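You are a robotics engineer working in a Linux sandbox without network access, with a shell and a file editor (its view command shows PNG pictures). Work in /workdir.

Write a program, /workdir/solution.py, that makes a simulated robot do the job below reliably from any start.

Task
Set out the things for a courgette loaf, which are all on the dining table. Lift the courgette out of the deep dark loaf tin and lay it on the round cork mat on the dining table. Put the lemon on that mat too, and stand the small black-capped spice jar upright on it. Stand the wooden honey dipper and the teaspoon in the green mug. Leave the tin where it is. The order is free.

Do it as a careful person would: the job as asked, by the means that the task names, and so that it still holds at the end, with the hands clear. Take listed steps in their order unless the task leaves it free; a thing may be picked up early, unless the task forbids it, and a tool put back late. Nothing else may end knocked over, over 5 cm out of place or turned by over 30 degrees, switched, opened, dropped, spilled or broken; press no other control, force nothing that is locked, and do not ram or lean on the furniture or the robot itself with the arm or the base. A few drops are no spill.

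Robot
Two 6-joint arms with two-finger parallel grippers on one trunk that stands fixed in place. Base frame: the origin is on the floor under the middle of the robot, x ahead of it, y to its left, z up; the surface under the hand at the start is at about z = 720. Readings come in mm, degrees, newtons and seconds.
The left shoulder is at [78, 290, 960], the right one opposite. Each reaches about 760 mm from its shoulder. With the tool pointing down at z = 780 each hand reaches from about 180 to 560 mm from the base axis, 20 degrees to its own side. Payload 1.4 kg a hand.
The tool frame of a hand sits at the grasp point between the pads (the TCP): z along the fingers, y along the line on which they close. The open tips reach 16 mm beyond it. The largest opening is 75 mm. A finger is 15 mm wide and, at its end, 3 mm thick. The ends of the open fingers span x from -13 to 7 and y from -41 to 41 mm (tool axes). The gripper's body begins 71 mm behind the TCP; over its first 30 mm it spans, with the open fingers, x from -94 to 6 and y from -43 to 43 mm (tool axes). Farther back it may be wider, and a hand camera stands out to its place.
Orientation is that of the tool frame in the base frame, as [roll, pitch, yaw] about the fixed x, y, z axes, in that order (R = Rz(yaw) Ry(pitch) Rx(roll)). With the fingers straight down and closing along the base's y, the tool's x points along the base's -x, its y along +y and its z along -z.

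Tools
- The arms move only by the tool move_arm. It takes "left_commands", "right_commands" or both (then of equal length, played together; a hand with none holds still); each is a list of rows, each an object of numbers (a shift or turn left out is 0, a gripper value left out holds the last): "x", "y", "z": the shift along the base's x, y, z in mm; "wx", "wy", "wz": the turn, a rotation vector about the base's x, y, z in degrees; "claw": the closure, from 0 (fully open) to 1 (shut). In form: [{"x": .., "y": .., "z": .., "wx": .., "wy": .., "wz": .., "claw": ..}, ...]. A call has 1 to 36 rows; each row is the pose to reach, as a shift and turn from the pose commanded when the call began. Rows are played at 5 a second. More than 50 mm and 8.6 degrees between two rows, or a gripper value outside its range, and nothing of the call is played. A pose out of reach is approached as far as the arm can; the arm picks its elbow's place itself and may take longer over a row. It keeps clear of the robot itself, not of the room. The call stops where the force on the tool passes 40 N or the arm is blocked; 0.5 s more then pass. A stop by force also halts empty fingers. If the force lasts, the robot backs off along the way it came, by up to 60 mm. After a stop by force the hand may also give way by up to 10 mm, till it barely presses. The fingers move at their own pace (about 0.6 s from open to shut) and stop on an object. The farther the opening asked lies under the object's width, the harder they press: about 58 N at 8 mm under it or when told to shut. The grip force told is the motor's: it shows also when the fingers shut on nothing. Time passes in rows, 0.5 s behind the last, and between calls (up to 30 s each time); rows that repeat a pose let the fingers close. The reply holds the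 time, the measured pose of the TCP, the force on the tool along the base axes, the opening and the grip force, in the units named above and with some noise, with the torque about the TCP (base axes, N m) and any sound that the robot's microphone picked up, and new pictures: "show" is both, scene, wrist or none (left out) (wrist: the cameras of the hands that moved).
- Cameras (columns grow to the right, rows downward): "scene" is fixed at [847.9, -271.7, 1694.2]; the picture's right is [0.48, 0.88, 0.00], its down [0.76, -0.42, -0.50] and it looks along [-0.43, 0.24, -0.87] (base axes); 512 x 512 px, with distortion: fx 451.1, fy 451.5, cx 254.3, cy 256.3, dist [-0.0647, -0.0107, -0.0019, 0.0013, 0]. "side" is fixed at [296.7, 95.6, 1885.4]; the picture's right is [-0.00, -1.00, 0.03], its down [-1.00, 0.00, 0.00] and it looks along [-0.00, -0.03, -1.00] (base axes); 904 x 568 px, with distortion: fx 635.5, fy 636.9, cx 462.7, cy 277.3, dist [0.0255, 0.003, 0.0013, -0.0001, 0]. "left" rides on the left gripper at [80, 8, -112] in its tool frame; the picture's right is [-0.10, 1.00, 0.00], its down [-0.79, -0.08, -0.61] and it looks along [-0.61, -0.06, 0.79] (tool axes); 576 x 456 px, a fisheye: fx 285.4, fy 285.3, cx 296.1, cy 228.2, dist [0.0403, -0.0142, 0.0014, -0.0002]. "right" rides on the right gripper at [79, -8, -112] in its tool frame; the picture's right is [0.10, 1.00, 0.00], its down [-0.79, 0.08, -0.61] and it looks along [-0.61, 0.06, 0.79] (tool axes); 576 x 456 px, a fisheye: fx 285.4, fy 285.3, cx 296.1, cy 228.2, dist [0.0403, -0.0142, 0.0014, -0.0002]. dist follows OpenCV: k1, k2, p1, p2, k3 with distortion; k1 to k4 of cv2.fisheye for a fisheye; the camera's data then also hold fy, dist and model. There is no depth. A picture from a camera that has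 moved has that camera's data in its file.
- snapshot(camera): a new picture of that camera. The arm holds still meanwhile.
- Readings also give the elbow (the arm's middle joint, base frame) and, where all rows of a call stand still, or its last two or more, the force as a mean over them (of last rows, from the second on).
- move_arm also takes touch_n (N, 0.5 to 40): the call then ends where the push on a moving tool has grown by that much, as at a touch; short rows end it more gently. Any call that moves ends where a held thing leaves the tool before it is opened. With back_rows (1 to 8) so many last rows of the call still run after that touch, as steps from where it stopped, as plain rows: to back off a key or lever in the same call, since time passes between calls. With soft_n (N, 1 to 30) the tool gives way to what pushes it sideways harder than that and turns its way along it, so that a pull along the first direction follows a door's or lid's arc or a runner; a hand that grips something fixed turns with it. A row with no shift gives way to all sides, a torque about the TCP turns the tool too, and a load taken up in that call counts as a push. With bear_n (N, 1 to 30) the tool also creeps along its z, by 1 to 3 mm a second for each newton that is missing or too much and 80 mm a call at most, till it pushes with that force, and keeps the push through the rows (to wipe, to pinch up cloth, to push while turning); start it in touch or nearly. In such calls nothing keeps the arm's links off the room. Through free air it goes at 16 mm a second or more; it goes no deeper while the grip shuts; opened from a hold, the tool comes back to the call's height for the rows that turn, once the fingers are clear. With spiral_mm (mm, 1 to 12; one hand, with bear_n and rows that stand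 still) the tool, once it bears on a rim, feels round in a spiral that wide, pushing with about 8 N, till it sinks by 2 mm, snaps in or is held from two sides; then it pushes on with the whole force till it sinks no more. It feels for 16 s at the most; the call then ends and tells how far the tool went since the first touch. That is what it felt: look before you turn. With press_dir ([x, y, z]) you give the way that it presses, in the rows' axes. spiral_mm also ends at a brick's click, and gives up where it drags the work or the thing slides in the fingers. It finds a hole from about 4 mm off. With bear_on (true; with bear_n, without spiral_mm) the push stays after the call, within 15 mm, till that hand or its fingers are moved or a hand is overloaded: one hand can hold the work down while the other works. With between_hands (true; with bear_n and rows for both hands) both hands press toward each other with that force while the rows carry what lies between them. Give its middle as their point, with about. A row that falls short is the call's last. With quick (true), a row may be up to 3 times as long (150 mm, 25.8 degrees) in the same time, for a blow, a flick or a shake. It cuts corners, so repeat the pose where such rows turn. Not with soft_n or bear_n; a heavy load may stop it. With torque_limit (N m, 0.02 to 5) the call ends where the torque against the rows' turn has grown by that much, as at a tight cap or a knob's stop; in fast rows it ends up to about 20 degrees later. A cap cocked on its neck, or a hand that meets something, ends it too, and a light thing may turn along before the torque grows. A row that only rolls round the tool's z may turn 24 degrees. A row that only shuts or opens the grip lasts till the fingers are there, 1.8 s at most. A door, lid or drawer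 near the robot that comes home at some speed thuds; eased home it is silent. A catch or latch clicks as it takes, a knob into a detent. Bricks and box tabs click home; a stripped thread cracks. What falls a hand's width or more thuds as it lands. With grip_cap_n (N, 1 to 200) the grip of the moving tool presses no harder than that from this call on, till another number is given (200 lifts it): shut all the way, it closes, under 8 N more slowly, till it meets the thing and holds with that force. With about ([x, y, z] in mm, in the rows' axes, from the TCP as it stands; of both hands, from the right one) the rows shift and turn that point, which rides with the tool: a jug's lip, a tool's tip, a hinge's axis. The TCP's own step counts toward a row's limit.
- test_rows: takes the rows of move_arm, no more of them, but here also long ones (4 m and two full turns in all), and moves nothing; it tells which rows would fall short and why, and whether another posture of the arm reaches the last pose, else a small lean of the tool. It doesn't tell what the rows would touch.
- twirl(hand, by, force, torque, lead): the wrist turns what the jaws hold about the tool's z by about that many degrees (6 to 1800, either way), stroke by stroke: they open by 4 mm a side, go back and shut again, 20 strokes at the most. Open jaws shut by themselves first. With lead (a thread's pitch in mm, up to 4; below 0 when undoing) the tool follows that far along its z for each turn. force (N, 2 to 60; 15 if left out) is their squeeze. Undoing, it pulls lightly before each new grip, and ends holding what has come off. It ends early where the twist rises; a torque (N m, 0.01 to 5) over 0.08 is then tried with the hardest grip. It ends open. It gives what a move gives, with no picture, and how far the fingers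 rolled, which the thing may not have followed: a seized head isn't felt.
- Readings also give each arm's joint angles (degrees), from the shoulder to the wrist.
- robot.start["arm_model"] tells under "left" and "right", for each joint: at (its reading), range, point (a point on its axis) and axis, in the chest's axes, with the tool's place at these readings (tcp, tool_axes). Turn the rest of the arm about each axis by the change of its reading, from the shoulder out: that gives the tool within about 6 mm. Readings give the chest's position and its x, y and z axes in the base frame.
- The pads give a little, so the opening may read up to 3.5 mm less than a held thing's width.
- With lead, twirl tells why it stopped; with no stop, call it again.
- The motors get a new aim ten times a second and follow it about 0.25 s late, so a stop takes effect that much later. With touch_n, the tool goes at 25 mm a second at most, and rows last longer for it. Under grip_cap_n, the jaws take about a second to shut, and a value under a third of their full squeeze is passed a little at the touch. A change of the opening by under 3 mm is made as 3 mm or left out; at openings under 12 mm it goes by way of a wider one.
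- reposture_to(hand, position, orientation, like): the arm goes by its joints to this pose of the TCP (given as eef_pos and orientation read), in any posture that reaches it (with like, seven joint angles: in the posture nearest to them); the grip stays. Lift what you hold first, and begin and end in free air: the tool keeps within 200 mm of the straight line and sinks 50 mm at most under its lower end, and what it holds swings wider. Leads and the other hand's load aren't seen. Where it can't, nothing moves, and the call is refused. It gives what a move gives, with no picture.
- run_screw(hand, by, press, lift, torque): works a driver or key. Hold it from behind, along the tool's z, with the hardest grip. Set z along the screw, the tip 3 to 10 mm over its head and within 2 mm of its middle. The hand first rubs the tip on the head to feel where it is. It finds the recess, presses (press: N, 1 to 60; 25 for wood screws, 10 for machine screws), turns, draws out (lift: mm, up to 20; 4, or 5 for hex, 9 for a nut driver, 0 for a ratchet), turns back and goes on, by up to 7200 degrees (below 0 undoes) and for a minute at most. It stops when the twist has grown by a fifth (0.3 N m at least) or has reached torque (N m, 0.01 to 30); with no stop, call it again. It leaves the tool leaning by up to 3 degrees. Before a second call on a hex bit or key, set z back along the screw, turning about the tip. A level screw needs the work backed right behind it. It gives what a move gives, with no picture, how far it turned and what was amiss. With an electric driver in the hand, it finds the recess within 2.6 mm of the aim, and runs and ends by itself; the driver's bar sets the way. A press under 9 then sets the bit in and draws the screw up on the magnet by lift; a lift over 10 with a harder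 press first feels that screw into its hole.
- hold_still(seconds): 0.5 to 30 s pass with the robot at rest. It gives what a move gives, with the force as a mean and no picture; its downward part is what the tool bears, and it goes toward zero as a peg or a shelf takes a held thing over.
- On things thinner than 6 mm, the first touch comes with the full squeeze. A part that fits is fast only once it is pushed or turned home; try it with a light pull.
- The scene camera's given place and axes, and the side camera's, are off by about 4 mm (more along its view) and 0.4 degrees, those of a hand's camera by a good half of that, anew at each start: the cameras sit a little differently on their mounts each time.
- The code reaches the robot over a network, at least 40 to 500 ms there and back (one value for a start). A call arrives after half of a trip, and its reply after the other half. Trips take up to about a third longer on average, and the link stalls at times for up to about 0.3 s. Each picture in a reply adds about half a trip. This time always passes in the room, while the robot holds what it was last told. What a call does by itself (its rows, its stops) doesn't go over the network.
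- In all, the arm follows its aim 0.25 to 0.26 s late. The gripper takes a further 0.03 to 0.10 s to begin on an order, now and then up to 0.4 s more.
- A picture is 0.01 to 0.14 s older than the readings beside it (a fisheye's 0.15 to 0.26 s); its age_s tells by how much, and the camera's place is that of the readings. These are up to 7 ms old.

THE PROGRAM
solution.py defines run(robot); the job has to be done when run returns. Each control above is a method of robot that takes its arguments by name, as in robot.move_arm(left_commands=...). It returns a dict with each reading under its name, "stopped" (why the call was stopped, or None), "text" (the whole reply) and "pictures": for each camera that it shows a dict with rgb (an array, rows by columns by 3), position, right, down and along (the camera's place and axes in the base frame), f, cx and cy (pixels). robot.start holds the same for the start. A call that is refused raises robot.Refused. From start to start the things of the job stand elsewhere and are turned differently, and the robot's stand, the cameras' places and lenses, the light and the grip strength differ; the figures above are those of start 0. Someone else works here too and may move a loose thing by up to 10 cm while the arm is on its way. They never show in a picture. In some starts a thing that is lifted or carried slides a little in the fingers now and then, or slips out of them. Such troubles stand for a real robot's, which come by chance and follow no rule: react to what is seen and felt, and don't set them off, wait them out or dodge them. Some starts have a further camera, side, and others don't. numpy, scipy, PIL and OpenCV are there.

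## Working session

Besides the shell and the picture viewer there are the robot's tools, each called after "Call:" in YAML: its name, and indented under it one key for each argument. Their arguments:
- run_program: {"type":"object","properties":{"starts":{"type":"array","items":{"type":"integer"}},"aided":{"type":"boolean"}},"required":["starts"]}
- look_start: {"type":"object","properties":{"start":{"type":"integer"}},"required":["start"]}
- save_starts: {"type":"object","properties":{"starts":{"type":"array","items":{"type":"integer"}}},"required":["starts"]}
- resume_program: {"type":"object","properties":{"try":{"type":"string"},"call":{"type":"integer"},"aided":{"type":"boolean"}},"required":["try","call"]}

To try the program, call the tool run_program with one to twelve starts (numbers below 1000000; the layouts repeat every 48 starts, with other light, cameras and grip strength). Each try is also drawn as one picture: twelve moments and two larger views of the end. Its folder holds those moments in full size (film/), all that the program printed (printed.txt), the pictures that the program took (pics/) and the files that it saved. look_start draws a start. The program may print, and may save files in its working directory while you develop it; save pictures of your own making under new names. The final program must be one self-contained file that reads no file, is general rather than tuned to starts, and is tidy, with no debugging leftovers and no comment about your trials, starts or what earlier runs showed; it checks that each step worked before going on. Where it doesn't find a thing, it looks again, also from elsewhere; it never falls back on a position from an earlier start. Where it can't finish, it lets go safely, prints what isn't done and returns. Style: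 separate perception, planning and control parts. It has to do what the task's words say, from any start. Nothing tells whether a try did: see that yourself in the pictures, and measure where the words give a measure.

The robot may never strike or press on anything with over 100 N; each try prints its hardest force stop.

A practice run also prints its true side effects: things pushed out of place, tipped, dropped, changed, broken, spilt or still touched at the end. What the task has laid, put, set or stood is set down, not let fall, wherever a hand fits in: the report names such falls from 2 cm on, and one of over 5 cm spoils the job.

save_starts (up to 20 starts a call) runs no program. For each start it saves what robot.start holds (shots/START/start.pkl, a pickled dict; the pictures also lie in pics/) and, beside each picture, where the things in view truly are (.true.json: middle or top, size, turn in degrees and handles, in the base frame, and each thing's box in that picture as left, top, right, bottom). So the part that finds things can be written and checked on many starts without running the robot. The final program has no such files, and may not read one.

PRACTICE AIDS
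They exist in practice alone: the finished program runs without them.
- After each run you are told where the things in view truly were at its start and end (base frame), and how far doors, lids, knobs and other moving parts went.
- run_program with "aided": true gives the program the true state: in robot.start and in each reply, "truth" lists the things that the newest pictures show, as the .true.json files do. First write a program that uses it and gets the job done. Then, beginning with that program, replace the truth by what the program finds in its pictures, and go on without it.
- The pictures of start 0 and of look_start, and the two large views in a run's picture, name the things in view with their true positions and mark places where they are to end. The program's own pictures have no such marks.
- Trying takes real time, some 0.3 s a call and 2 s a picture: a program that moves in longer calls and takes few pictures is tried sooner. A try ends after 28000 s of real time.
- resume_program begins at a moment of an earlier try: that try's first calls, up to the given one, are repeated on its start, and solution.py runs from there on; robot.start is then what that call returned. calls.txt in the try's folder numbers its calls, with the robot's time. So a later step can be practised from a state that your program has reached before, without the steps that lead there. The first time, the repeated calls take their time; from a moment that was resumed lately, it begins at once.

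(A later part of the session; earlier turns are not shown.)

```bash
cd /workdir/dev; cat parts/p0_geometry.py
```

```text
"""Set out the things for a courgette loaf.

The file has five parts: geometry (rotations, cameras, the arm, the shapes of
the things), perception (where the hands and the things truly are), planning
(grasps, places and paths), control (driving an arm) and the job itself.
Lengths are in mm, angles in degrees, all in the robot's base frame.
"""
import copy
from contextlib import suppress
from dataclasses import dataclass, replace
from itertools import product

import cv2
import numpy as np
from scipy.optimize import minimize
from scipy.spatial.transform import Rotation

# ----------------------------------------------------------------------------
# Geometry
# ----------------------------------------------------------------------------

X, Y, Z = np.eye(3)
TABLE_Z = 720.0
MAT_Z = 726.0
MAT_RADIUS = 180.0


def dot(a, b):
    return np.einsum("...i,...i", a, b)


def length(v):
    return np.sqrt(dot(v, v))


def unit(v):
    v = np.asarray(v, float)
    return v / np.maximum(length(v), 1e-9)[..., None]


def rotation(vector):
    """Rotation matrices of rotation vectors."""
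    vector = np.asarray(vector, float)
    matrices = Rotation.from_rotvec(vector.reshape(-1, 3), degrees=True).as_matrix()
    return matrices.reshape(vector.shape[:-1] + (3, 3))


def turn(axis, angle):
    return rotation(axis * np.asarray(angle, float)[..., None])


def rotation_vector(matrix):
    return Rotation.from_matrix(matrix).as_rotvec(degrees=True)


def apply(matrix, v):
    return (matrix @ np.asarray(v, float)[..., None])[..., 0]


def transposed(matrix):
    return np.swapaxes(matrix, -1, -2)


def heading(angle):
    angle = np.radians(angle)
    return np.stack([np.cos(angle), np.sin(angle), np.zeros_like(angle)], -1)


def azimuth(v):
    return np.degrees(np.arctan2(v[..., 1], v[..., 0]))


def angle_between(a, b):
    return np.degrees(np.arccos(np.clip(dot(unit(a), unit(b)), -1, 1)))


def grid(*values):
    """Every combination of the values, as one flat array for each argument."""
    return [g.ravel() for g in np.meshgrid(*[np.asarray(v, float) for v in values], indexing="ij")]


def pairs(first, second):
    """Every pair of indices into two arrays of these lengths."""
    return np.divmod(np.arange(first * second), second)


def circle(centre, radius, z, count):
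    """Points of a level circle and their outward normals."""
    normals = heading(np.arange(count) * 360.0 / count)
    return np.array([centre[0], centre[1], z]) + radius * normals, normals


@dataclass
class Pose:
    """A position and an orientation, or arrays of them."""
    p: np.ndarray
    R: np.ndarray

    def __getitem__(self, index):
        return Pose(self.p[index], self.R[index])

    def __mul__(self, other):
        return Pose(self.p + apply(self.R, other.p), self.R @ other.R)

    def inverse(self):
        return Pose(-apply(transposed(self.R), self.p), transposed(self.R))

    def shifted(self, shift):
        p = self.p + shift
        return Pose(p, np.broadcast_to(self.R, p.shape + (3,)))

    def nudged(self, change):
        """Shifted and turned a little (three values each), along its own axes."""
        return self * Pose(change[:3], rotation(change[3:]))

    def place(self, points):
        """Points given in this frame, in the base frame."""
        return self.p[..., None, :] + points @ transposed(self.R)

    def towards(self, other, parts):
        """Poses on the straight way to another pose."""
        parts = np.asarray(parts, float)[:, None]
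        swing = rotation_vector(other.R @ self.R.T)
        return Pose(self.p + parts * (other.p - self.p), rotation(parts * swing) @ self.R)


class Camera:
    """A picture with its lens and its pose."""

    def __init__(self, picture):
        self.rgb = np.asarray(picture["rgb"])
        axes = np.array([picture["right"], picture["down"], picture["along"]], float).T
        self.pose = Pose(np.array(picture["position"], float), Rotation.from_matrix(axes).as_matrix())
        self.focal = np.array([picture["f"], picture.get("fy", picture["f"])], float)
        self.middle = np.array([picture["cx"], picture["cy"]], float)
        self.dist = np.append(np.array(picture.get("dist", []), float), np.zeros(5))[:5]
        self.fisheye = picture.get("model") == "fisheye"

    def at(self, pose):
        moved = copy.copy(self)
        moved.pose = pose
        return moved

    def reduced(self, scale):
        small = copy.copy(self)
        small.rgb = cv2.resize(self.rgb, None, fx=scale, fy=scale, interpolation=cv2.INTER_AREA)
        small.focal, small.middle = scale * self.focal, scale * (self.middle + 0.5) - 0.5
        return small

    def window(self, centre, size, scale):
        """A square part of the picture, magnified, and the function that cuts it from a like image."""
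        shift = (size - 1) / 2 - scale * centre
        warp = np.column_stack([scale * np.eye(2), shift])
        part = copy.copy(self)
        part.rgb = cv2.warpAffine(cv2.GaussianBlur(self.rgb, (0, 0), 0.4 / min(scale, 1)), warp, (size, size),
                                  borderMode=cv2.BORDER_REPLICATE)
        part.focal, part.middle = scale * self.focal, scale * self.middle + shift
        return part, lambda mask: cv2.warpAffine(mask.astype(np.float32), warp, (size, size)) > 0.99

    def _fisheye_gain(self, angle):
        k, a = self.dist, angle * angle
        return 1 + a * (k[0] + a * (k[1] + a * (k[2] + a * k[3])))

    def _distorted(self, x, y):
        k1, k2, p1, p2, k3 = self.dist
        r = np.minimum(x * x + y * y, 1.5)
        gain = 1 + r * (k1 + r * (k2 + r * k3))
        return np.stack([x * gain + 2 * p1 * x * y + p2 * (r + 2 * x * x),
                         y * gain + 2 * p2 * x * y + p1 * (r + 2 * y * y)], -1)

    def project(self, points):
        local = (points - self.pose.p) @ self.pose.R
        if self.fisheye:
            radius = length(local[..., :2]) + 1e-9
            angle = np.arctan2(radius, local[..., 2])
            flat = local[..., :2] * (angle * self._fisheye_gain(np.minimum(angle, 1.6)) / radius)[..., None]
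        else:
            depth = np.maximum(local[..., 2], 1.0)
            flat = self._distorted(local[..., 0] / depth, local[..., 1] / depth)
        return flat * self.focal + self.middle

    def rays(self, pixels):
        flat = (np.asarray(pixels, float) - self.middle) / self.focal
        if self.fisheye:
            radius = angle = length(flat) + 1e-9
            for _ in range(4):
                angle = radius / self._fisheye_gain(angle)
            local = np.concatenate([flat * (np.sin(angle) / radius)[..., None], np.cos(angle)[..., None]], -1)
        else:
            ideal = flat
            for _ in range(6):
                ideal = ideal + flat - self._distorted(ideal[..., 0], ideal[..., 1])
            local = unit(np.concatenate([ideal, np.ones_like(ideal[..., :1])], -1))
        return local @ self.pose.R.T

    def on_plane(self, pixels, z):
        """Where the pixels' rays meet a level plane; far away if they miss it."""
        rays = self.rays(pixels)
        return self.pose.p + rays * ((z - self.pose.p[2]) / np.minimum(rays[..., 2], -1e-3))[..., None]

    def shows(self, pixels, border=3):
        height, width = self.rgb.shape[:2]
        inside = ((pixels >= border) & (pixels <= np.array([width, height]) - 1 - border)).all(-1)
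        if self.fisheye:
            inside &= length((pixels - self.middle) / self.focal) < 1.06
        return inside

    def pixels(self):
        height, width = self.rgb.shape[:2]
        return np.stack(np.meshgrid(np.arange(width), np.arange(height)), -1).astype(float)


# The arm. Its joints are azimuth, shoulder, elbow, wrist pitch, wrist yaw and
# roll, counted alike on both sides; at zero it points straight up.
SIDE = {"left": 1, "right": -1}
SHOULDER_OFFSET = 20.0
UPPER_ARM = 264.0
FOREARM = np.array([-60.0, 0.0, 245.0])
WRIST_LINK = 74.0
WRIST_TO_TCP = np.array([44.0, 0.0, 166.3])
JOINT_LOW = np.array([-145.0, -85.0, 27.0, -87.0, -75.0, -117.0])
JOINT_HIGH = np.array([145.0, 115.0, 165.0, 87.0, 75.0, 117.0])
FULL_OPENING = 75.0
PINCH = np.array([-4.0, 0.0, 10.0])


class Linkage:
    """An arm's links on its base, which may be a little off its nominal place."""

    def __init__(self, side, base_error=np.zeros(6)):
        self.side = side
        self.base = Pose(np.array([60.0, 300.0 * SIDE[side], 960.0]), np.eye(3)).nudged(base_error)

    def frames(self, q):
        """The elbow, the frame behind the wrist's pitch joint, and the tool."""
        frame = self.base.R @ turn(Z, q[..., 0])
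        shoulder = self.base.p + SHOULDER_OFFSET * frame[..., 0]
        elbow = shoulder + UPPER_ARM * (frame @ turn(Y, q[..., 1]))[..., 2]
        wrist = Pose(elbow + frame @ turn(Y, q[..., 1] + q[..., 2]) @ FOREARM, frame @ turn(Y, q[..., 1:4].sum(-1)))
        axes = wrist.R @ turn(X, q[..., 4]) @ turn(Z, q[..., 5])
        return elbow, wrist, Pose(wrist.p + WRIST_LINK * wrist.R[..., 2] + axes @ WRIST_TO_TCP, axes)

    def tool(self, q):
        return self.frames(q)[2]

    def joints(self, tool):
        """Inverse kinematics with the elbow up; NaN where the pose is out of reach."""
        tool = self.base.inverse() * tool
        centre = tool.p - tool.R @ WRIST_TO_TCP
        swing = np.arctan2(centre[..., 1], centre[..., 0])
        outward = heading(np.degrees(swing))
        fingers = tool.R[..., 2]
        pitch = np.arctan2(dot(fingers, outward), fingers[..., 2]) % (2 * np.pi)
        yaw = np.arcsin(np.clip(-dot(fingers, np.cross(Z, outward)), -1, 1))
        yaw_axis = outward * np.cos(pitch)[..., None] - Z * np.sin(pitch)[..., None]
        roll = np.arctan2(-dot(yaw_axis, tool.R[..., 1]), dot(yaw_axis, tool.R[..., 0]))
        out = length(centre[..., :2]) - SHOULDER_OFFSET - WRIST_LINK * np.sin(pitch)
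        up = centre[..., 2] - WRIST_LINK * np.cos(pitch)
        forearm = length(FOREARM)
        cosine = (out ** 2 + up ** 2 - UPPER_ARM ** 2 - forearm ** 2) / (2 * UPPER_ARM * forearm)
        bend = np.arccos(np.where(np.abs(cosine) <= 1, cosine, np.nan))
        shoulder = np.arctan2(out, up) - np.arctan2(forearm * np.sin(bend), UPPER_ARM + forearm * np.cos(bend))
        elbow = bend - np.arctan2(FOREARM[0], FOREARM[2])
        return np.degrees(np.stack([swing, shoulder, elbow, pitch - shoulder - elbow, yaw, roll], -1))

    def torques(self, q, load):
        """Roughly what each joint bears, in N m, with a load in kg."""
        elbow, wrist, tool = self.frames(q + np.vstack([np.zeros(6), np.eye(6)]))
        hand = tool.p + tool.R @ np.array([-40.0, 0.0, -110.0])
        moment = (1.2 * elbow + wrist.p + 1.1 * hand + load * tool.p)[:, 2]
        return (moment[1:] - moment[0]) * 9.81e-3 / np.radians(1)

    def balls(self, q):
        """Centres and radii of balls that cover the hand's body, the wrist and the forearm."""
        elbow, wrist, tool = self.frames(q)
        body = body_balls(self.side)
        motors = np.array([[-45, 0, WRIST_LINK, 40], [-72, 0, WRIST_LINK, 40], [0, 0, 35, 42], [0, 0, 0, 52]])
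        forearm = elbow[..., None, :] + np.array([[0.3], [0.55], [0.8]]) * (wrist.p - elbow)[..., None, :]
        centres = np.concatenate([tool.place(body[:, :3]), wrist.place(motors[:, :3]), forearm], -2)
        return centres, np.concatenate([body[:, 3], motors[:, 3], [55.0] * 3])


NOMINAL = {side: Linkage(side) for side in SIDE}

# A finger, from its tip back: z, the least and greatest x, and its thickness.
FINGER_SECTIONS = np.array([[16, -6, 4, 2.5], [0, -20, 6, 4], [-12, -29, 6, 6], [-30, -43, 6, 13],
                            [-42, -52, 6, 19], [-53, -94, 6, 23], [-68, -94, 6, 23]], float)


def finger_corners(opening, sign):
    """The corners of one finger's sections, in the tool frame."""
    return np.array([[(x, sign * (opening / 2 + y), z) for x in (back, front) for y in (0, thickness)]
                     for z, back, front, thickness in FINGER_SECTIONS])


def _finger_cover():
    """Balls (x, y, z, radius) that cover one finger of a shut hand."""
    balls = []
    for z in (14, 7, 0, -9, -18, -28, -40):
        back, front, thickness = (np.interp(-z, -FINGER_SECTIONS[:, 0], FINGER_SECTIONS[:, k]) for k in (1, 2, 3))
        radius = max(thickness / 2, 1.5)
        balls += [(x, thickness / 2, z, radius) for x in np.linspace(back + radius, front - radius, 2 if z > -9 else 3)]
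    return np.array(balls + [(x, 11.5, -61, 12.5) for x in (-4, -24, -44, -64, -84)])


FINGER_COVER = _finger_cover()


def finger_balls(opening):
    """Centres in the tool frame and radii of balls that cover both fingers."""
    one = FINGER_COVER[:, :3] + np.asarray(opening, float)[..., None, None] / 2 * Y
    return np.concatenate([one, one * [1, -1, 1]], -2), np.tile(FINGER_COVER[:, 3], 2)


def body_balls(side):
    """Balls that cover the rest of the hand and its camera."""
    balls = [(x, y, -83, 17) for x in (-8, -32, -56, -80) for y in (-29, 0, 29)]
    balls += [(-44, 0, z, 34) for z in (-112, -139, -166)]
    balls += [(x, 8 * SIDE[side], -120, radius) for x, radius in ((5, 10), (30, 10), (55, 10), (84, 19))]
    return np.array(balls, float)


# The things, as outlines turned about their axis: (place along it, radius).
OUTLINES = {name: np.array(outline, float) for name, outline in {
    "courgette": [(-104, 11), (-98, 19.5), (-70, 23.5), (0, 21.5), (55, 19.5), (78, 15.5), (91, 9.5), (104, 5)],
    "lemon": [(-39, 5), (-31, 17), (-22, 23.8), (-11, 27.6), (0, 28.8), (11, 27.6), (22, 23.8), (31, 17), (39, 5)],
    "orange": [(-35, 8), (-29, 22), (-17, 33.5), (0, 38), (17, 33.5), (29, 22), (35, 8)],
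    "jar": [(-42.5, 21), (9, 22), (23, 16), (25.5, 18.5), (42.5, 18.5)],
    "dipper": [(-70, 2), (-64, 4.2), (22, 3.6), (35, 8), (39, 11), (57, 11.5), (66, 5.5), (70, 2)],
    "spoon": [(-70, 3), (-64, 4.4), (20, 2.3), (27, 5), (35, 12), (47, 14.8), (60, 12), (70, 4)],
    "mug": [(-44, 36), (-38, 37.5), (44, 38)],
    "mat": [(-3, MAT_RADIUS), (3, MAT_RADIUS)],
}.items()}
UTENSILS = ("spoon", "dipper")
TIN_RIM = np.array([125.0, 65.0, 35.0])
TIN_BOTTOM = TABLE_Z + 4
TIN_FLOOR = np.array([100.0, 42.0])
TIN_FLARE = np.array([15.0, 13.0])
TIN_OVERHANG = 16.0
MUG_INNER_RADIUS = 34.5
MUG_FLOOR = TABLE_Z + 6
MUG_RIM = TABLE_Z + 88
MUG_HANDLE = np.array([[28, 48, 9], [24, 64, 9], [10, 71, 9], [-6, 71, 9], [-22, 62, 9]], float)
BEAM_CENTRE = np.array([46.5, 0.0, 828.5])
BEAM_HALF = np.array([120.0, 431.0, 30.0])


@dataclass
class Thing:
    """A thing's middle, its axis and a direction across it: that of the mug's
    handle, or of the width of the spoon's bowl or of the tin."""
    name: str
    centre: np.ndarray
    axis: np.ndarray
    across: np.ndarray

    @classmethod
    def at(cls, name, frame):
        return cls(name, frame.p, frame.R[:, 0], frame.R[:, 1])

    @property
    def outline(self):
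        return OUTLINES[self.name]

    @property
    def upright(self):
        return self.axis[2] > 0.9

    @property
    def head(self):
        """The middle of a utensil's head."""
        return self.centre + 50 * self.axis

    @property
    def size(self):
        """The radius of a ball round it."""
        return {"tin": length(TIN_RIM), "mug": 88.0}.get(self.name) or length(self.outline).max()

    def radius_at(self, along):
        return np.interp(along, *self.outline.T)

    def frame(self):
        return Pose(self.centre, np.stack([self.axis, self.across, np.cross(self.axis, self.across)], -1))

    def moved(self, pose):
        """This thing, given in the pose's frame, in the base frame."""
        return Thing.at(self.name, pose * self.frame())

    def ends(self):
        return self.centre + np.outer(self.outline[[0, -1], 0], self.axis)

    def balls(self):
        """Balls (place along the axis, radius) that fill the thing."""
        end = self.outline[-1, 0]
        along = np.linspace(-end, end, 15)[1:-1]
        return along, np.minimum(self.radius_at(along), end - np.abs(along) + 2)

    def lowest(self):
        along, radius = self.outline.T
        if self.name == "spoon":
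            radius = radius * 0.45
        return (self.centre[2] + along * self.axis[2] - radius * length(self.axis[:2])).min()

    def highest(self):
        if self.name == "tin":
            return self.centre[2] + TIN_RIM[2]
        along, radius = self.outline.T
        return (self.centre[2] + along * self.axis[2] + radius * length(self.axis[:2])).max()

    def resting(self, z):
        return replace(self, centre=self.centre + Z * (z - self.lowest()))

    def distance(self, points):
        """How far the points are outside the thing."""
        if self.name == "tin":
            local = np.abs((points - self.centre) @ self.frame().R)
            height = points[..., 2] - TIN_BOTTOM
            hollow = (TIN_FLOOR + TIN_FLARE * (height / 66)[..., None] - local[..., :2]).min(-1)
            return np.maximum(box_distance(local - TIN_RIM), np.minimum(hollow, height))
        along = (points - self.centre) @ self.axis
        across = np.sqrt(np.maximum(dot(points - self.centre, points - self.centre) - along ** 2, 0))
        radial = across - self.radius_at(along)
        if self.name == "mug":
            radial = np.maximum(radial, MUG_INNER_RADIUS - across)
        distance = box_distance(np.stack([radial, np.abs(along) - self.outline[-1, 0]], -1))
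        if self.name == "mug":
            for up, out, radius in MUG_HANDLE:
                distance = np.minimum(distance, length(points - self.centre - up * Z - out * self.across) - radius)
        return distance


@dataclass
class Capsule:
    """A rounded rod."""
    first: np.ndarray
    last: np.ndarray
    radius: float

    def distance(self, points):
        way = self.last - self.first
        part = np.clip((points - self.first) @ way / (way @ way), 0, 1)
        return length(points - self.first - part[..., None] * way) - self.radius


def box_distance(excess):
    return length(np.maximum(excess, 0)) + np.minimum(excess.max(-1), 0)


def behind_box(eye, points, centre, half):
    """Whether a box stands between the eye and the points."""
    way = points - eye + 1e-9
    first, second = ((centre + sign * half - eye) / way for sign in (-1, 1))
    enters, leaves = np.minimum(first, second).max(-1), np.maximum(first, second).min(-1)
    return (enters < leaves) & (enters < 1) & (leaves > 0)


def behind_beam(eye, points):
    return behind_box(eye, points, BEAM_CENTRE, BEAM_HALF - 1)


def lying(name, xy, direction, z=TABLE_Z):
    """A thing at rest on its side; the dipper's thick head lifts that end."""
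    axis = unit(heading(direction) + (0.068 if name == "dipper" else 0.0) * Z)
    thing = Thing(name, np.array([xy[0], xy[1], z + TIN_RIM[2]]), axis, heading(direction + 90))
    return thing if name == "tin" else thing.resting(z)


def standing(name, xy, direction=0.0, z=TABLE_Z):
    return Thing(name, np.array([xy[0], xy[1], z]), Z, heading(direction)).resting(z)
```

```bash
cd /workdir/dev; cat parts/p1c_things.py
```

```text
# ----------------------------------------------------------------------------
# Perception: the things
# ----------------------------------------------------------------------------

# The parts of a thing: one in its telling colour, a utensil's handle, the
# tin's rim, a part with no telling colour, and a hollow.
COLOURED, HANDLE, RIM, PLAIN, HOLLOW = range(1, 6)
PART_LEVELS = np.array([0, 1, 1, 1, 0.6, 2] + [0] * 250, np.float32)

# The hue and the chroma of the coloured things against the marble's white,
# each as a range with soft ends.
TINTS = {"courgette": ((-45, -32, -8, 0), (0.22, 0.38, 2, 3)),
         "lemon": ((-4, 0, 11, 14), (0.35, 0.7, 4, 5)),
         "orange": ((11, 14, 55, 62), (0.42, 0.6, 3, 4)),
         "mug": ((-70, -55, -27, -18), (0.05, 0.12, 0.33, 0.45)),
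         "dipper": ((22, 28, 41, 46), (0.1, 0.2, 0.58, 0.7))}

# The things in the order of looking, with the weights of colour and of edges
# under which a good match scores about one.
WEIGHTS = {"tin": (0.4, 2.2), "mug": (0.8, 0.8), "orange": (0.75, 0.75), "lemon": (0.75, 0.75),
           "courgette": (0.75, 0.75), "jar": (0.8, 1.2), "dipper": (0.75, 0.75), "spoon": (1.15, 1.35)}
FOUND, STILL_THERE = 0.62, 0.42

# Changes of a pose from which a fit may start.
NO_CHANGE = np.zeros((1, 3))
SWERVES = np.column_stack(grid([0], np.arange(-8, 9, 4), np.arange(-14, 15, 7)))
SCATTER = np.column_stack(grid([-10, 0, 10], np.arange(-16, 17, 8), np.arange(-16, 17, 8)))
HANDLE_TURNS = np.column_stack(grid([0], [0], np.arange(-180, 180, 12)))


def _pieces(name):
    """A thing as convex pieces (what each shows, its corners) in the order of painting.
    They are a millimetre too thin, since painting adds their outline."""
    ring = heading(np.arange(16) * 22.5)[:, [2, 0, 1]]

    def turned(part, outline):
        rings = [along * X + (radius - 1) * ring for along, radius in outline]
        if name == "spoon":
            rings = [r * [1, 1, 0.3] + np.interp(r[0, 0], [-70, -48, 20, 47], [-4, -5, 6, -1]) * Z for r in rings]
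        return [(part, np.vstack(pair)) for pair in zip(rings, rings[1:])]

    def boxed(part, *levels):
        sections = [[(cut * x, side * width * y, z) for x, y, z in levels for side in (-1, 1)]
                    for cut, width in zip([-1, -0.92, -0.3, 0.3, 0.92, 1], [0.88, 1, 1, 1, 1, 0.88])]
        return [(part, np.vstack(pair)) for pair in zip(sections, sections[1:])]

    if name == "tin":
        return (boxed(COLOURED, (106, 45, -35), (117, 56.5, 35)) + boxed(RIM, (122.5, 58.5, 28), (122.5, 58.5, 35))
                + boxed(HOLLOW, (115, 54.5, 35)))
    if name == "jar":
        return turned(PLAIN, [(-39.5, 19), (10, 19)]) + turned(COLOURED, [(24.5, 18.5), (41.5, 18.5)])
    if name == "mug":
        knots = np.array([(30, 36, 0), (28, 62, 0), (14, 71, 0), (-10, 69, 0), (-22, 60, 0), (-24, 36, 0)])
        knobs = knots[:, None] + 4.5 * np.vstack([np.eye(3), -np.eye(3)])
        return ([(COLOURED, np.vstack(pair)) for pair in zip(knobs, knobs[1:])]
                + turned(COLOURED, [(-44, 34.5), (44, 38.5)]) + turned(HOLLOW, [(44, 36.5), (44, 36.5)]))
    if name in UTENSILS:
        return turned(HANDLE, OUTLINES[name][:3]) + turned(COLOURED, OUTLINES[name][2:])
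    return turned(COLOURED, OUTLINES[name])


PIECES = {name: _pieces(name) for name in WEIGHTS}
CORNERS = {name: np.vstack([points for _, points in pieces]) for name, pieces in PIECES.items()}


def paint(thing, project, shape):
    """A picture of what the thing's parts show."""
    image, pixels = np.zeros(shape[:2], np.uint8), project(thing.frame().place(CORNERS[thing.name]))
    for part, points in PIECES[thing.name]:
        fill(image, pixels[:len(points)], part)
        pixels = pixels[len(points):]
    return image


def ramp(values, zero, one):
    return np.clip((values - zero) / (one - zero), 0, 1)


def average(image, region):
    return image[region].sum() / (np.count_nonzero(region) + 1)


def disc(diameter):
    return cv2.getStructuringElement(cv2.MORPH_ELLIPSE, (2 * max(round(diameter / 2), 1) + 1,) * 2)


def evidence(name, colours, known, pixels_per_mm):
    """How much each pixel looks like the thing, from 0 to 1."""
    light, red, blue = cv2.split(colours.astype(np.float32))
    hue, chroma = np.degrees(np.arctan2(red, -blue)), np.hypot(red, blue)
    if name in TINTS:
        return np.prod([ramp(values, *ends[:2]) * ramp(values, *ends[:1:-1])
                        for values, ends in zip((hue, chroma), TINTS[name])], 0)
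    if name == "tin":
        return ramp(light, -0.35, -0.85)
    if name == "jar":
        return ramp(light, -0.7, -1.4) * ramp(chroma, 0.35, 0.2)
    dark, bright = (cv2.morphologyEx(sign * light - np.float32(5) * ~known, cv2.MORPH_BLACKHAT, disc(10 * pixels_per_mm))
                    for sign in (1, -1))
    return ramp(np.maximum(dark, 2 * bright), 0.05, 0.25) * ramp(chroma, 0.3, 0.2)


def doubled_slopes(image):
    """The squared slopes of an image as vectors at twice their angle, and the length of these."""
    x, y = cv2.Sobel(image, -1, 1, 0, scale=0.125), cv2.Sobel(image, -1, 0, 1, scale=0.125)
    return x * x - y * y, 2 * x * y, x * x + y * y


class View:
    """A camera's picture, with masks of what is free of the robot and of what lies behind it."""

    def __init__(self, name, camera, hidden, calibration):
        self.name, self.camera, self.hidden = name, camera, hidden
        self.points = points = camera.on_plane(camera.pixels(), TABLE_Z)
        from_mat = length(points[..., :2] - calibration.part("mat"))
        self.free = camera.shows(camera.pixels()) & ~hidden & ~grown(behind_beam(camera.pose.p, points), 2)
        self.table = self.free & (calibration.edge_room(points[..., :2]) > 3)
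        self.marble = self.table & (from_mat > MAT_RADIUS + 12)
        self.mat_rim = grown(np.abs(from_mat - MAT_RADIUS + 2) < 10, 1)
        self.white = None
        self.painted = {}

    def parts(self, thing):
        """The thing as this camera would see it. The tin may reach round the camera, so it is traced."""
        if self.painted.get(thing.name, [None])[0] is not thing:
            parts = np.zeros(self.free.shape, np.uint8)
            if thing.name == "tin":
                eye, points = (((p - thing.centre) @ thing.frame().R) for p in (self.camera.pose.p, self.points[::2, ::2]))
                walls, rim, hollow = (behind_box(eye, points, z * Z, np.array(half)) for z, half in (
                    (0, (112, 51, 35)), (22, (124, 61, 13)), (35, (115, 54, 0.1))))
                coarse = np.where(hollow, HOLLOW, (walls | rim) * COLOURED).astype(np.uint8)
                parts = cv2.resize(coarse, parts.shape[::-1], interpolation=cv2.INTER_NEAREST)
            elif (thing.centre - self.camera.pose.p) @ self.camera.pose.R[:, 2] > 0:
                parts = paint(thing, self.camera.project, parts.shape)
            self.painted[thing.name] = thing, parts
        return self.painted[thing.name][1]

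    def tells_about(self, thing):
        """Whether a thing is in view, unless it is the tin from close by or the jar with its cap behind it."""
        to_eye = self.camera.pose.p - thing.centre
        if thing.name == "tin" and length(to_eye) < 1.6 * thing.size:
            return False
        if thing.name == "jar" and angle_between(to_eye, thing.axis) > 125:
            return False
        return (self.parts(thing) > 0)[self.free].sum() > 20

    def over_mug(self, mug):
        """Where a handle that stands out of the mug may show."""
        mask = np.zeros(self.free.shape, np.uint8)
        fill(mask, self.camera.project(np.vstack([circle(mug.centre, radius, MUG_RIM + up, 16)[0]
                                                  for radius, up in ((36, 0), (68, 40))])))
        return mask > 0

    def sharpness(self, point):
        """Pixels for each millimetre at a point."""
        return self.camera.focal[0] / length(point - self.camera.pose.p)


class Sight:
    """What a view tells about a thing near the place where it is supposed to be."""

    SIZE = 140

    def __init__(self, view, thing, known):
        turns = turn(X, np.arange(0, 360, 60 if thing.name == "mug" else 360))
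        pixels = view.camera.project(thing.frame().place(np.vstack(CORNERS[thing.name] @ turns)))
        sharpness = view.sharpness(thing.centre)
        scale = min(self.SIZE / (np.ptp(pixels, axis=0).max() + 50 * sharpness), 2.0)
        self.camera, cut = view.camera.window((pixels.min(0) + pixels.max(0)) / 2, self.SIZE, scale)
        self.known = cut(known)
        self.halo = disc(14 * scale * sharpness)
        self.weight = min(sharpness, 1.2)
        colours = log_colours(self.camera.rgb, 0.8) - view.white.astype(np.float32)
        self.likeness = (evidence(thing.name, colours, self.known, scale * sharpness) - 0.35) * self.known
        cosine, sine, square = (part @ np.float32([1, 2, 1]) for part in doubled_slopes(colours))
        firmness = self.known / (cv2.dilate(square, disc(7)) + (0.025 / max(scale, 1)) ** 2)
        self.edges = cosine * firmness, sine * firmness
        self.area = np.count_nonzero(self._regions(thing)[0])

    def _regions(self, thing):
        """The thing's parts, those that show its colour, and how much of it is within this sight."""
        parts = paint(thing, self.camera.project, self.known.shape)
        if thing.name == "tin":
            return parts, [(parts == COLOURED) | (parts == HOLLOW)]
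        return parts, [parts == COLOURED, parts == HANDLE][:1 + (thing.name in UTENSILS)]

    def share(self, thing):
        """How much of the thing is in view."""
        parts, regions = self._regions(thing)
        return min(self.known[parts > 0].sum() / max(np.count_nonzero(parts), 0.85 * self.area, 1),
                   np.mean([average(self.known, region) for region in regions]))

    def agreement(self, thing):
        """How well the thing's colours and edges match the picture; at best about its share in view."""
        parts, regions = self._regions(thing)
        colour, inside = np.mean([average(self.likeness, region) for region in regions]), regions[0] | regions[-1]
        if thing.name != "tin":
            around = cv2.dilate(inside.view(np.uint8), self.halo) > 0
            colour -= average(self.likeness, around & ~inside & (parts != PLAIN))
        cosine, sine, square = doubled_slopes(cv2.GaussianBlur(cv2.LUT(parts, PART_LEVELS), (3, 3), 0))
        edges = (np.vdot(cosine, self.edges[0]) + np.vdot(sine, self.edges[1])) / (square.sum() + 1e-6)
        return np.dot(WEIGHTS[thing.name], (colour, edges)) * min(np.count_nonzero(parts) / (0.85 * self.area + 1), 1)


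@dataclass
class Match:
    """A thing fitted to sights: their whole agreement, the same for the part in view, and these parts."""
    thing: Thing
    sights: list
    merit: float
    quality: float
    shares: np.ndarray


def fit(sights, supposed, starts=NO_CHANGE, steps=(7.0, -2.5)):
    """The best match for a thing that is shifted and turned a little."""
    weights = np.array([sight.weight for sight in sights])

    def agreement(thing):
        return weights @ [sight.agreement(thing) for sight in sights]

    def cost(change):
        return 0.004 * np.log1p(change @ change / 25) - agreement(slid(supposed, change)) / weights.sum()

    change = min(starts, key=cost)
    for step in steps:
        simplex = change + step * np.vstack([np.zeros(3), np.eye(3)])
        change = minimize(cost, change, method="Nelder-Mead",
                          options={"initial_simplex": simplex, "xatol": 0.6, "fatol": 0.004, "maxfev": 60}).x
    thing = slid(supposed, change)
    shares = np.array([sight.share(thing) for sight in sights])
    return Match(thing, sights, agreement(thing), agreement(thing) / (weights @ shares + 0.02), shares)


def slid(thing, change):
    """The thing shifted along and across itself, and turned so that its ends go about a given way."""
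    swing = turn(Z, np.degrees(1.5 * change[2] / thing.size))
    centre = thing.centre + change[0] * np.cross(thing.across, Z) + change[1] * thing.across
    return Thing(thing.name, centre, swing @ thing.axis, swing @ thing.across)


def leaning(name, mug, foot, towards):
    """A utensil whose head stands at a place on the mug's floor while its handle lies on the rim."""
    foot = foot + (MUG_FLOOR + 2) * Z
    axis = unit(foot - (MUG_INNER_RADIUS - 2) * heading(towards) - MUG_RIM * Z)
    centre = mug.centre * [1, 1, 0] + foot - OUTLINES[name][-1, 0] * axis
    return Thing(name, centre, axis, unit(np.cross(Z, axis)))


class Backdrop:
    """What the scene camera showed before a thing came near. Against that, a
    utensil can be told even in the hand or in the mug."""

    def __init__(self):
        self.view = self.colours = self.change = self.known = None

    def update(self, view, watched):
        """Takes in a view; round a watched thing it only notes what has changed."""
        colours, settled = log_colours(view.camera.rgb, 0.6), ~view.hidden
        if self.colours is None:
            self.colours = np.full_like(colours, np.nan)
        if watched:
            away = length(view.camera.pixels() - view.camera.project(watched.centre))
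            settled &= away > 120 * view.sharpness(watched.centre)
        self.colours[settled] = colours[settled]
        change = np.abs(colours - self.colours).sum(-1)
        self.view, self.known = view, ~view.hidden & np.isfinite(change)
        self.change = ramp(np.nan_to_num(change), 0.08, 0.35) * self.known

    def forget(self, thing):
        self.colours[grown(self.view.parts(thing) > 0, 5)] = np.nan

    def _at(self, image, points):
        return sample(image, self.view.camera.project(points))

    def _contrast(self, near, radius):
        """How much the change stands out in spots or lines of a radius."""
        sigma = radius * self.view.sharpness(near)
        fine, coarse = (masked_blur(self.change, self.known, size * sigma) for size in (1, 3))
        return (fine - coarse) * self.known

    def in_hand(self, load, tool):
        """A utensil, given in the tool's frame, as it has turned and slid between the fingertips."""
        pivot, swing, slide = grid(np.arange(-44, 45, 2), np.arange(-12, 13, 2), np.arange(-8, 29, 4))
        pinched = load.centre - load.axis * ((load.centre - PINCH) @ load.axis)
        turns = turn(Y, pivot) @ turn(unit(np.cross(load.axis, Y)), swing)
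        frames = Pose(pinched + apply(turns, load.centre + np.outer(slide, load.axis) - pinched), turns @ load.frame().R)
        doubt = np.log1p((pivot / 6) ** 2) + (swing / 6) ** 2 + 1.5 * np.log1p((slide / 5) ** 2)
        head, handle = ((tool * frames).place(np.outer(np.arange(*along), X)) for along in ((38, 63, 6), (-68, 30, 7)))
        if self._at(self.known, head[doubt.argmin()]).mean() < 0.6:
            return load
        seen = (self._at(self._contrast(tool.p, 6), head).mean(-1)
                + 0.7 * self._at(self._contrast(tool.p, 2), handle).mean(-1))
        return Thing.at(load.name, frames[(seen - 0.03 * doubt).argmax()])

    def in_mug(self, name, mug):
        """A utensil as it has come to lean in the mug, or None if nothing new shows there."""
        camera = self.view.camera
        mouth = np.vstack([circle(mug.centre, radius, MUG_RIM, 12)[0] for radius in (8, 18, 28)])
        things = [leaning(name, mug, -25 * heading(towards + aside), towards)
                  for towards, aside in zip(*grid(np.arange(0, 360, 6), np.arange(-50, 51, 25)))]
        handles = np.array([thing.centre + np.outer(np.arange(-68, 20, 4), thing.axis) for thing in things])
        at_rim = camera.on_plane(camera.project(handles), MUG_RIM)
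        weights = np.where(handles[..., 2] > MUG_RIM, 1, 0.5 * (length((at_rim - mug.centre)[..., :2]) < MUG_INNER_RADIUS))
        slant = length(np.cross([thing.axis for thing in things], unit(mug.centre - camera.pose.p)))
        lines = slant ** 0.7 * dot(weights, self._at(cv2.dilate(self._contrast(mug.centre, 2), disc(2)), handles))
        if self._at(self.known, mouth).mean() < 0.8 or self._at(self.change, mouth).mean() + 0.04 * lines.max() < 0.07:
            return None
        return things[lines.argmax()]


def guesses(name, views, known, table):
    """Poses at rest in which the thing's shape fits the views best, as seen from above."""
    cell, reach = 2.5, 56
    x, y = np.meshgrid(*[np.arange(middle - table[2], min(middle + table[2], 1000), cell) for middle in table[:2]])
    found = []
    for rest in {"jar": (standing, lying), "mug": (standing,), "orange": (standing,)}.get(name, (lying,)):
        model = rest(name, (0, 0), 0.0)
        points = np.stack([x, y, np.full_like(x, model.centre[2] + 36 * (name == "jar") * model.axis[2])], -1)
        seen, likely = np.zeros((2,) + x.shape, np.float32)
        for view, mask in zip(views, known):
            pixels = view.camera.project(points).astype(np.float32)
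            steepness = unit(view.camera.pose.p - points)[..., 2]
            weight = (sample(mask, pixels) > 0.99) * ramp(steepness, 0.25, 0.6) * np.minimum(view.sharpness(points), 1)
            colours = cv2.remap(log_colours(view.camera.rgb, 0.8), pixels, None, cv2.INTER_LINEAR,
                                borderMode=cv2.BORDER_REPLICATE)
            seen += weight
            likely += weight * evidence(name, colours - view.white, weight > 0, 1 / cell)
        for direction in np.arange(0.0, 1 if model.upright else 180 if name in ("tin", "lemon") else 360, 15):
            parts = paint(rest(name, (0, 0), direction), lambda p: p[:, :2] / cell + reach, (2 * reach + 1,) * 2)
            inside = (parts > 0) & (parts != PLAIN)
            if (likely > 0.3 * seen).sum() < 0.15 * inside.sum():
                break
            around = grown(inside, 4) & ~grown(parts > 0, 1)
            response = 0
            for sign, region in ((1, inside), (-1, around)):
                sums = [cv2.filter2D(image, -1, region / region.sum(), borderType=cv2.BORDER_CONSTANT)
                        for image in (likely, seen)]
                response = response + sign * sums[0] / (sums[1] + 0.15)
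            for _ in range(3):
                row, column = np.unravel_index(response.argmax(), response.shape)
                found.append((response[row, column], rest(name, (x[row, column], y[row, column]), direction)))
                cv2.circle(response, (int(column), int(row)), 20, 0.0, -1)
    kept, least = [], max([0.12] + [0.5 * response for response, _ in found])
    for response, thing in sorted(found, key=lambda guess: -guess[0]):
        alike = [other for other in kept if length(other.centre - thing.centre) < 18 + 0.15 * thing.size
                 and angle_between(other.across, thing.across) < 40]
        if response > least and not alike:
            kept.append(thing)
    return kept[:12]


class Scene:
    """Where the things are. Those that weren't found where they should be are
    doubted; those that haven't been seen since they were let go are unseen."""

    def __init__(self, calibration):
        self.calibration = calibration
        self.things = {}
        self.covariances = {}
        self.doubted = set(WEIGHTS)
        self.unseen = set()
        self.held = None
        self.looks = 0
        self.whites = {}
        self.backdrop = Backdrop()

    def edge_room(self, xy):
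        return self.calibration.edge_room(xy)

    def in_tin(self, thing):
        tin = self.things.get("tin")
        return (tin is not None and thing.name != "tin"
                and (np.abs((thing.centre - tin.centre) @ tin.frame().R)[:2] < TIN_RIM[:2] - 10).all())

    def in_mug(self, thing):
        return thing.name in UTENSILS and thing.axis[2] < -0.5 and thing.lowest() < MUG_RIM - 20

    def support(self, thing):
        if self.in_tin(thing):
            return TIN_BOTTOM
        return MAT_Z if length((thing.centre - self.things["mat"].centre)[:2]) < MAT_RADIUS else TABLE_Z

    def settled(self, thing):
        return thing if thing.name == "tin" else thing.resting(self.support(thing))

    def is_sure(self, name):
        return name not in self.doubted | self.unseen | {self.held}

    def is_done(self, name):
        if not self.is_sure(name):
            return False
        thing = self.things[name]
        if name in UTENSILS:
            return self.in_mug(thing)
        inside = MAT_RADIUS - length(thing.ends()[:, :2] - self.things["mat"].centre[:2]).max()
        return inside > 10 and (name != "jar" or thing.upright)

    def take(self, name):
        self.held = name
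        self.backdrop.forget(self.things.pop(name))
        self.doubted |= self.unseen
        self.unseen.clear()

    def release(self, thing):
        """Notes where a thing that has left the hand should come to rest."""
        if self.in_mug(thing) and length((thing.head - self.things["mug"].centre)[:2]) < MUG_INNER_RADIUS + 4:
            towards = azimuth(-thing.axis)
            thing = leaning(thing.name, self.things["mug"], -25 * heading(towards), towards)
            self.doubted.add(thing.name)
        else:
            rest = standing if thing.axis[2] > 0.85 and thing.name == "jar" else lying
            thing = self.settled(rest(thing.name, thing.centre, azimuth(thing.axis)))
        self.things[thing.name], self.covariances[thing.name] = thing, 12.0 ** 2 * np.eye(3)
        self.unseen.add(thing.name)
        self.held = None

    def update(self, views, load=None):
        """Follows the things in new views, and searches these for things that aren't where they were."""
        self.looks += 1
        self.things["mat"] = standing("mat", self.calibration.part("mat"))
        for view in views:
            covered = sum(view.parts(thing) for thing in [*self.things.values(), load] if thing and thing.name != "mat")
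            marble = view.marble & (covered == 0)
            if marble.sum() > 6000 or view.name not in self.whites:
                self.whites[view.name] = bare_marble(view.camera.rgb, marble)[1]
            view.white = self.whites[view.name]
        for name in WEIGHTS:
            if name != self.held and not (name in UTENSILS and self.is_done(name)):
                self._update(name, views, load)
        for view in views:
            if view.name == "scene":
                self._watch_mug(view, load)

    def _watch_mug(self, view, load):
        """Looks in the mug for a utensil that has left the hand there and isn't seen on the table."""
        mug = self.things.get("mug")
        awaited = [name for name in UTENSILS
                   if name in self.unseen and length((self.things[name].centre - mug.centre)[:2]) < 120]
        self.backdrop.update(view, mug if awaited else load)
        for name in awaited:
            thing = name in self.doubted and self.is_sure("mug") and self.backdrop.in_mug(name, mug)
            if thing:
                self._note(thing, self.covariances[name])

    def _update(self, name, views, load):
        starts = HANDLE_TURNS if name == "mug" else NO_CHANGE
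        match = None if name in self.doubted else self._match(self.things[name], views, load, starts=starts)
        if match and match.quality > STILL_THERE and match.shares.max() > 0.4:
            if match.quality > FOUND:
                self._accept(match)
            return
        if match and match.shares.max() > 0.65:
            self.doubted.add(name)
        if name in self.doubted or name == "mug":
            self._search(name, views, load)

    def _search(self, name, views, load):
        known = [self._known(view, name, load) for view in views]
        things = [self.settled(thing) for thing in guesses(name, views, known, self.calibration.part("table"))]
        if name in self.things and not self.in_mug(self.things[name]):
            things.append(self.things[name])
        matches = [self._match(thing, views, load, starts=SWERVES, steps=(5.0,))
                   for thing in things if self._has_room(thing, 25)]
        best = max((match for match in matches if match and self._has_room(match.thing, 8)),
                   key=lambda match: match.merit, default=None)
        starts = HANDLE_TURNS if name == "mug" else SCATTER
        best = best and self._match(self.settled(best.thing), views, load, starts=starts)
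        if best and best.quality > FOUND and best.shares.max() > 0.6:
            self.covariances.pop(name, None)
            self._accept(best)

    def _has_room(self, thing, tolerance):
        """Whether a thing could be there: on the table, and not inside another, though under the tin's rim."""
        if thing.name == "tin":
            return True
        along, radii = thing.balls()
        centres = thing.centre + np.outer(along, thing.axis)
        others = [other for name, other in self.things.items() if name not in (thing.name, "mat", *self.doubted)]
        gaps = [(other.distance(centres) - radii).min() + TIN_OVERHANG * (other.name == "tin") for other in others]
        return min(gaps + [self.edge_room(thing.centre[:2]) - 25]) > -tolerance

    def _known(self, view, name, load, thing=None):
        """The pixels that tell about a thing: those where nothing else stands before it or looks like it."""
        known = view.free if thing and name in ("courgette", "lemon", "orange", "jar") else view.table
        if name in ("jar", "spoon", "tin"):
            known = known & ~view.mat_rim
        if name in self.things and self.in_mug(self.things[name]):
            known = known & ~view.over_mug(self.things["mug"])
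        for other in [*self.things.values(), load]:
            if not other or other.name in (name, "mat") or other.name in self.doubted:
                continue
            nearer = thing and view.sharpness(other.centre) > view.sharpness(thing.centre)
            holds = thing and other.name == "tin" and self.in_tin(thing)
            if other is load or nearer and name != "tin" or holds or name in ("spoon", "jar") and (
                    not thing or name == "spoon" or other.name == "tin"):
                parts = view.parts(other)
                margin = (7 if other is load else 3) * view.sharpness(other.centre)
                known = known & ~grown((parts > 0) & ((parts != HOLLOW) | (not holds)), int(min(margin, 12)) + 1)
        return known

    def _match(self, thing, views, load, **options):
        """The best match near a pose, or None if no view shows enough of the thing."""
        views = [view for view in views if view.tells_about(thing)]
        sights = [Sight(view, thing, self._known(view, thing.name, load, thing)) for view in views]
        sights = sorted([s for s in sights if s.share(thing) > 0.25], key=lambda s: -s.weight * s.share(thing))[:4]
        return fit(sights, thing, **options) if sights else None

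    def _accept(self, match):
        """Blends a match with what was known. A slanting view tells little about the distance."""
        thing, name = match.thing, match.thing.name
        information = 1e-3 * np.eye(3)
        for sight, share in zip(match.sights, match.shares):
            ray = thing.centre - sight.camera.pose.p
            aside, steepness = unit(np.cross(Z, ray + 1e-6 * X)), unit(ray)[2]
            ahead = np.cross(aside, Z)
            weights = np.outer(aside, aside) + steepness ** 4 * np.outer(ahead, ahead) + steepness ** 2 * np.outer(Z, Z)
            information += weights * share ** 3 / (1.5 ** 2 + (0.003 * length(ray)) ** 2)
        before, covariance = self.things.get(name), np.linalg.inv(information)
        if name in self.covariances:
            swing = (azimuth(thing.across) - azimuth(before.across) + 180) % 360 - 180
            change = np.append((thing.centre - before.centre)[:2], np.radians(swing) * thing.size / 1.5)
            own_axes = np.array([np.cross(before.across, Z), before.across, Z])
            prior = self.covariances[name] + 1.5 ** 2 * np.eye(3)
            if change @ np.linalg.solve(prior + covariance, change) < 4 ** 2:
                gain = prior @ np.linalg.inv(prior + covariance)
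                thing, covariance = slid(before, own_axes @ gain @ change), prior - gain @ prior
        if name == "mug" and before:
            for other in filter(self.in_mug, list(self.things.values())):
                self.things[other.name] = replace(other, centre=other.centre + thing.centre - before.centre)
        self._note(self.settled(thing), covariance)

    def _note(self, thing, covariance):
        self.things[thing.name], self.covariances[thing.name] = thing, covariance
        self.doubted.discard(thing.name)
        self.unseen.discard(thing.name)
```

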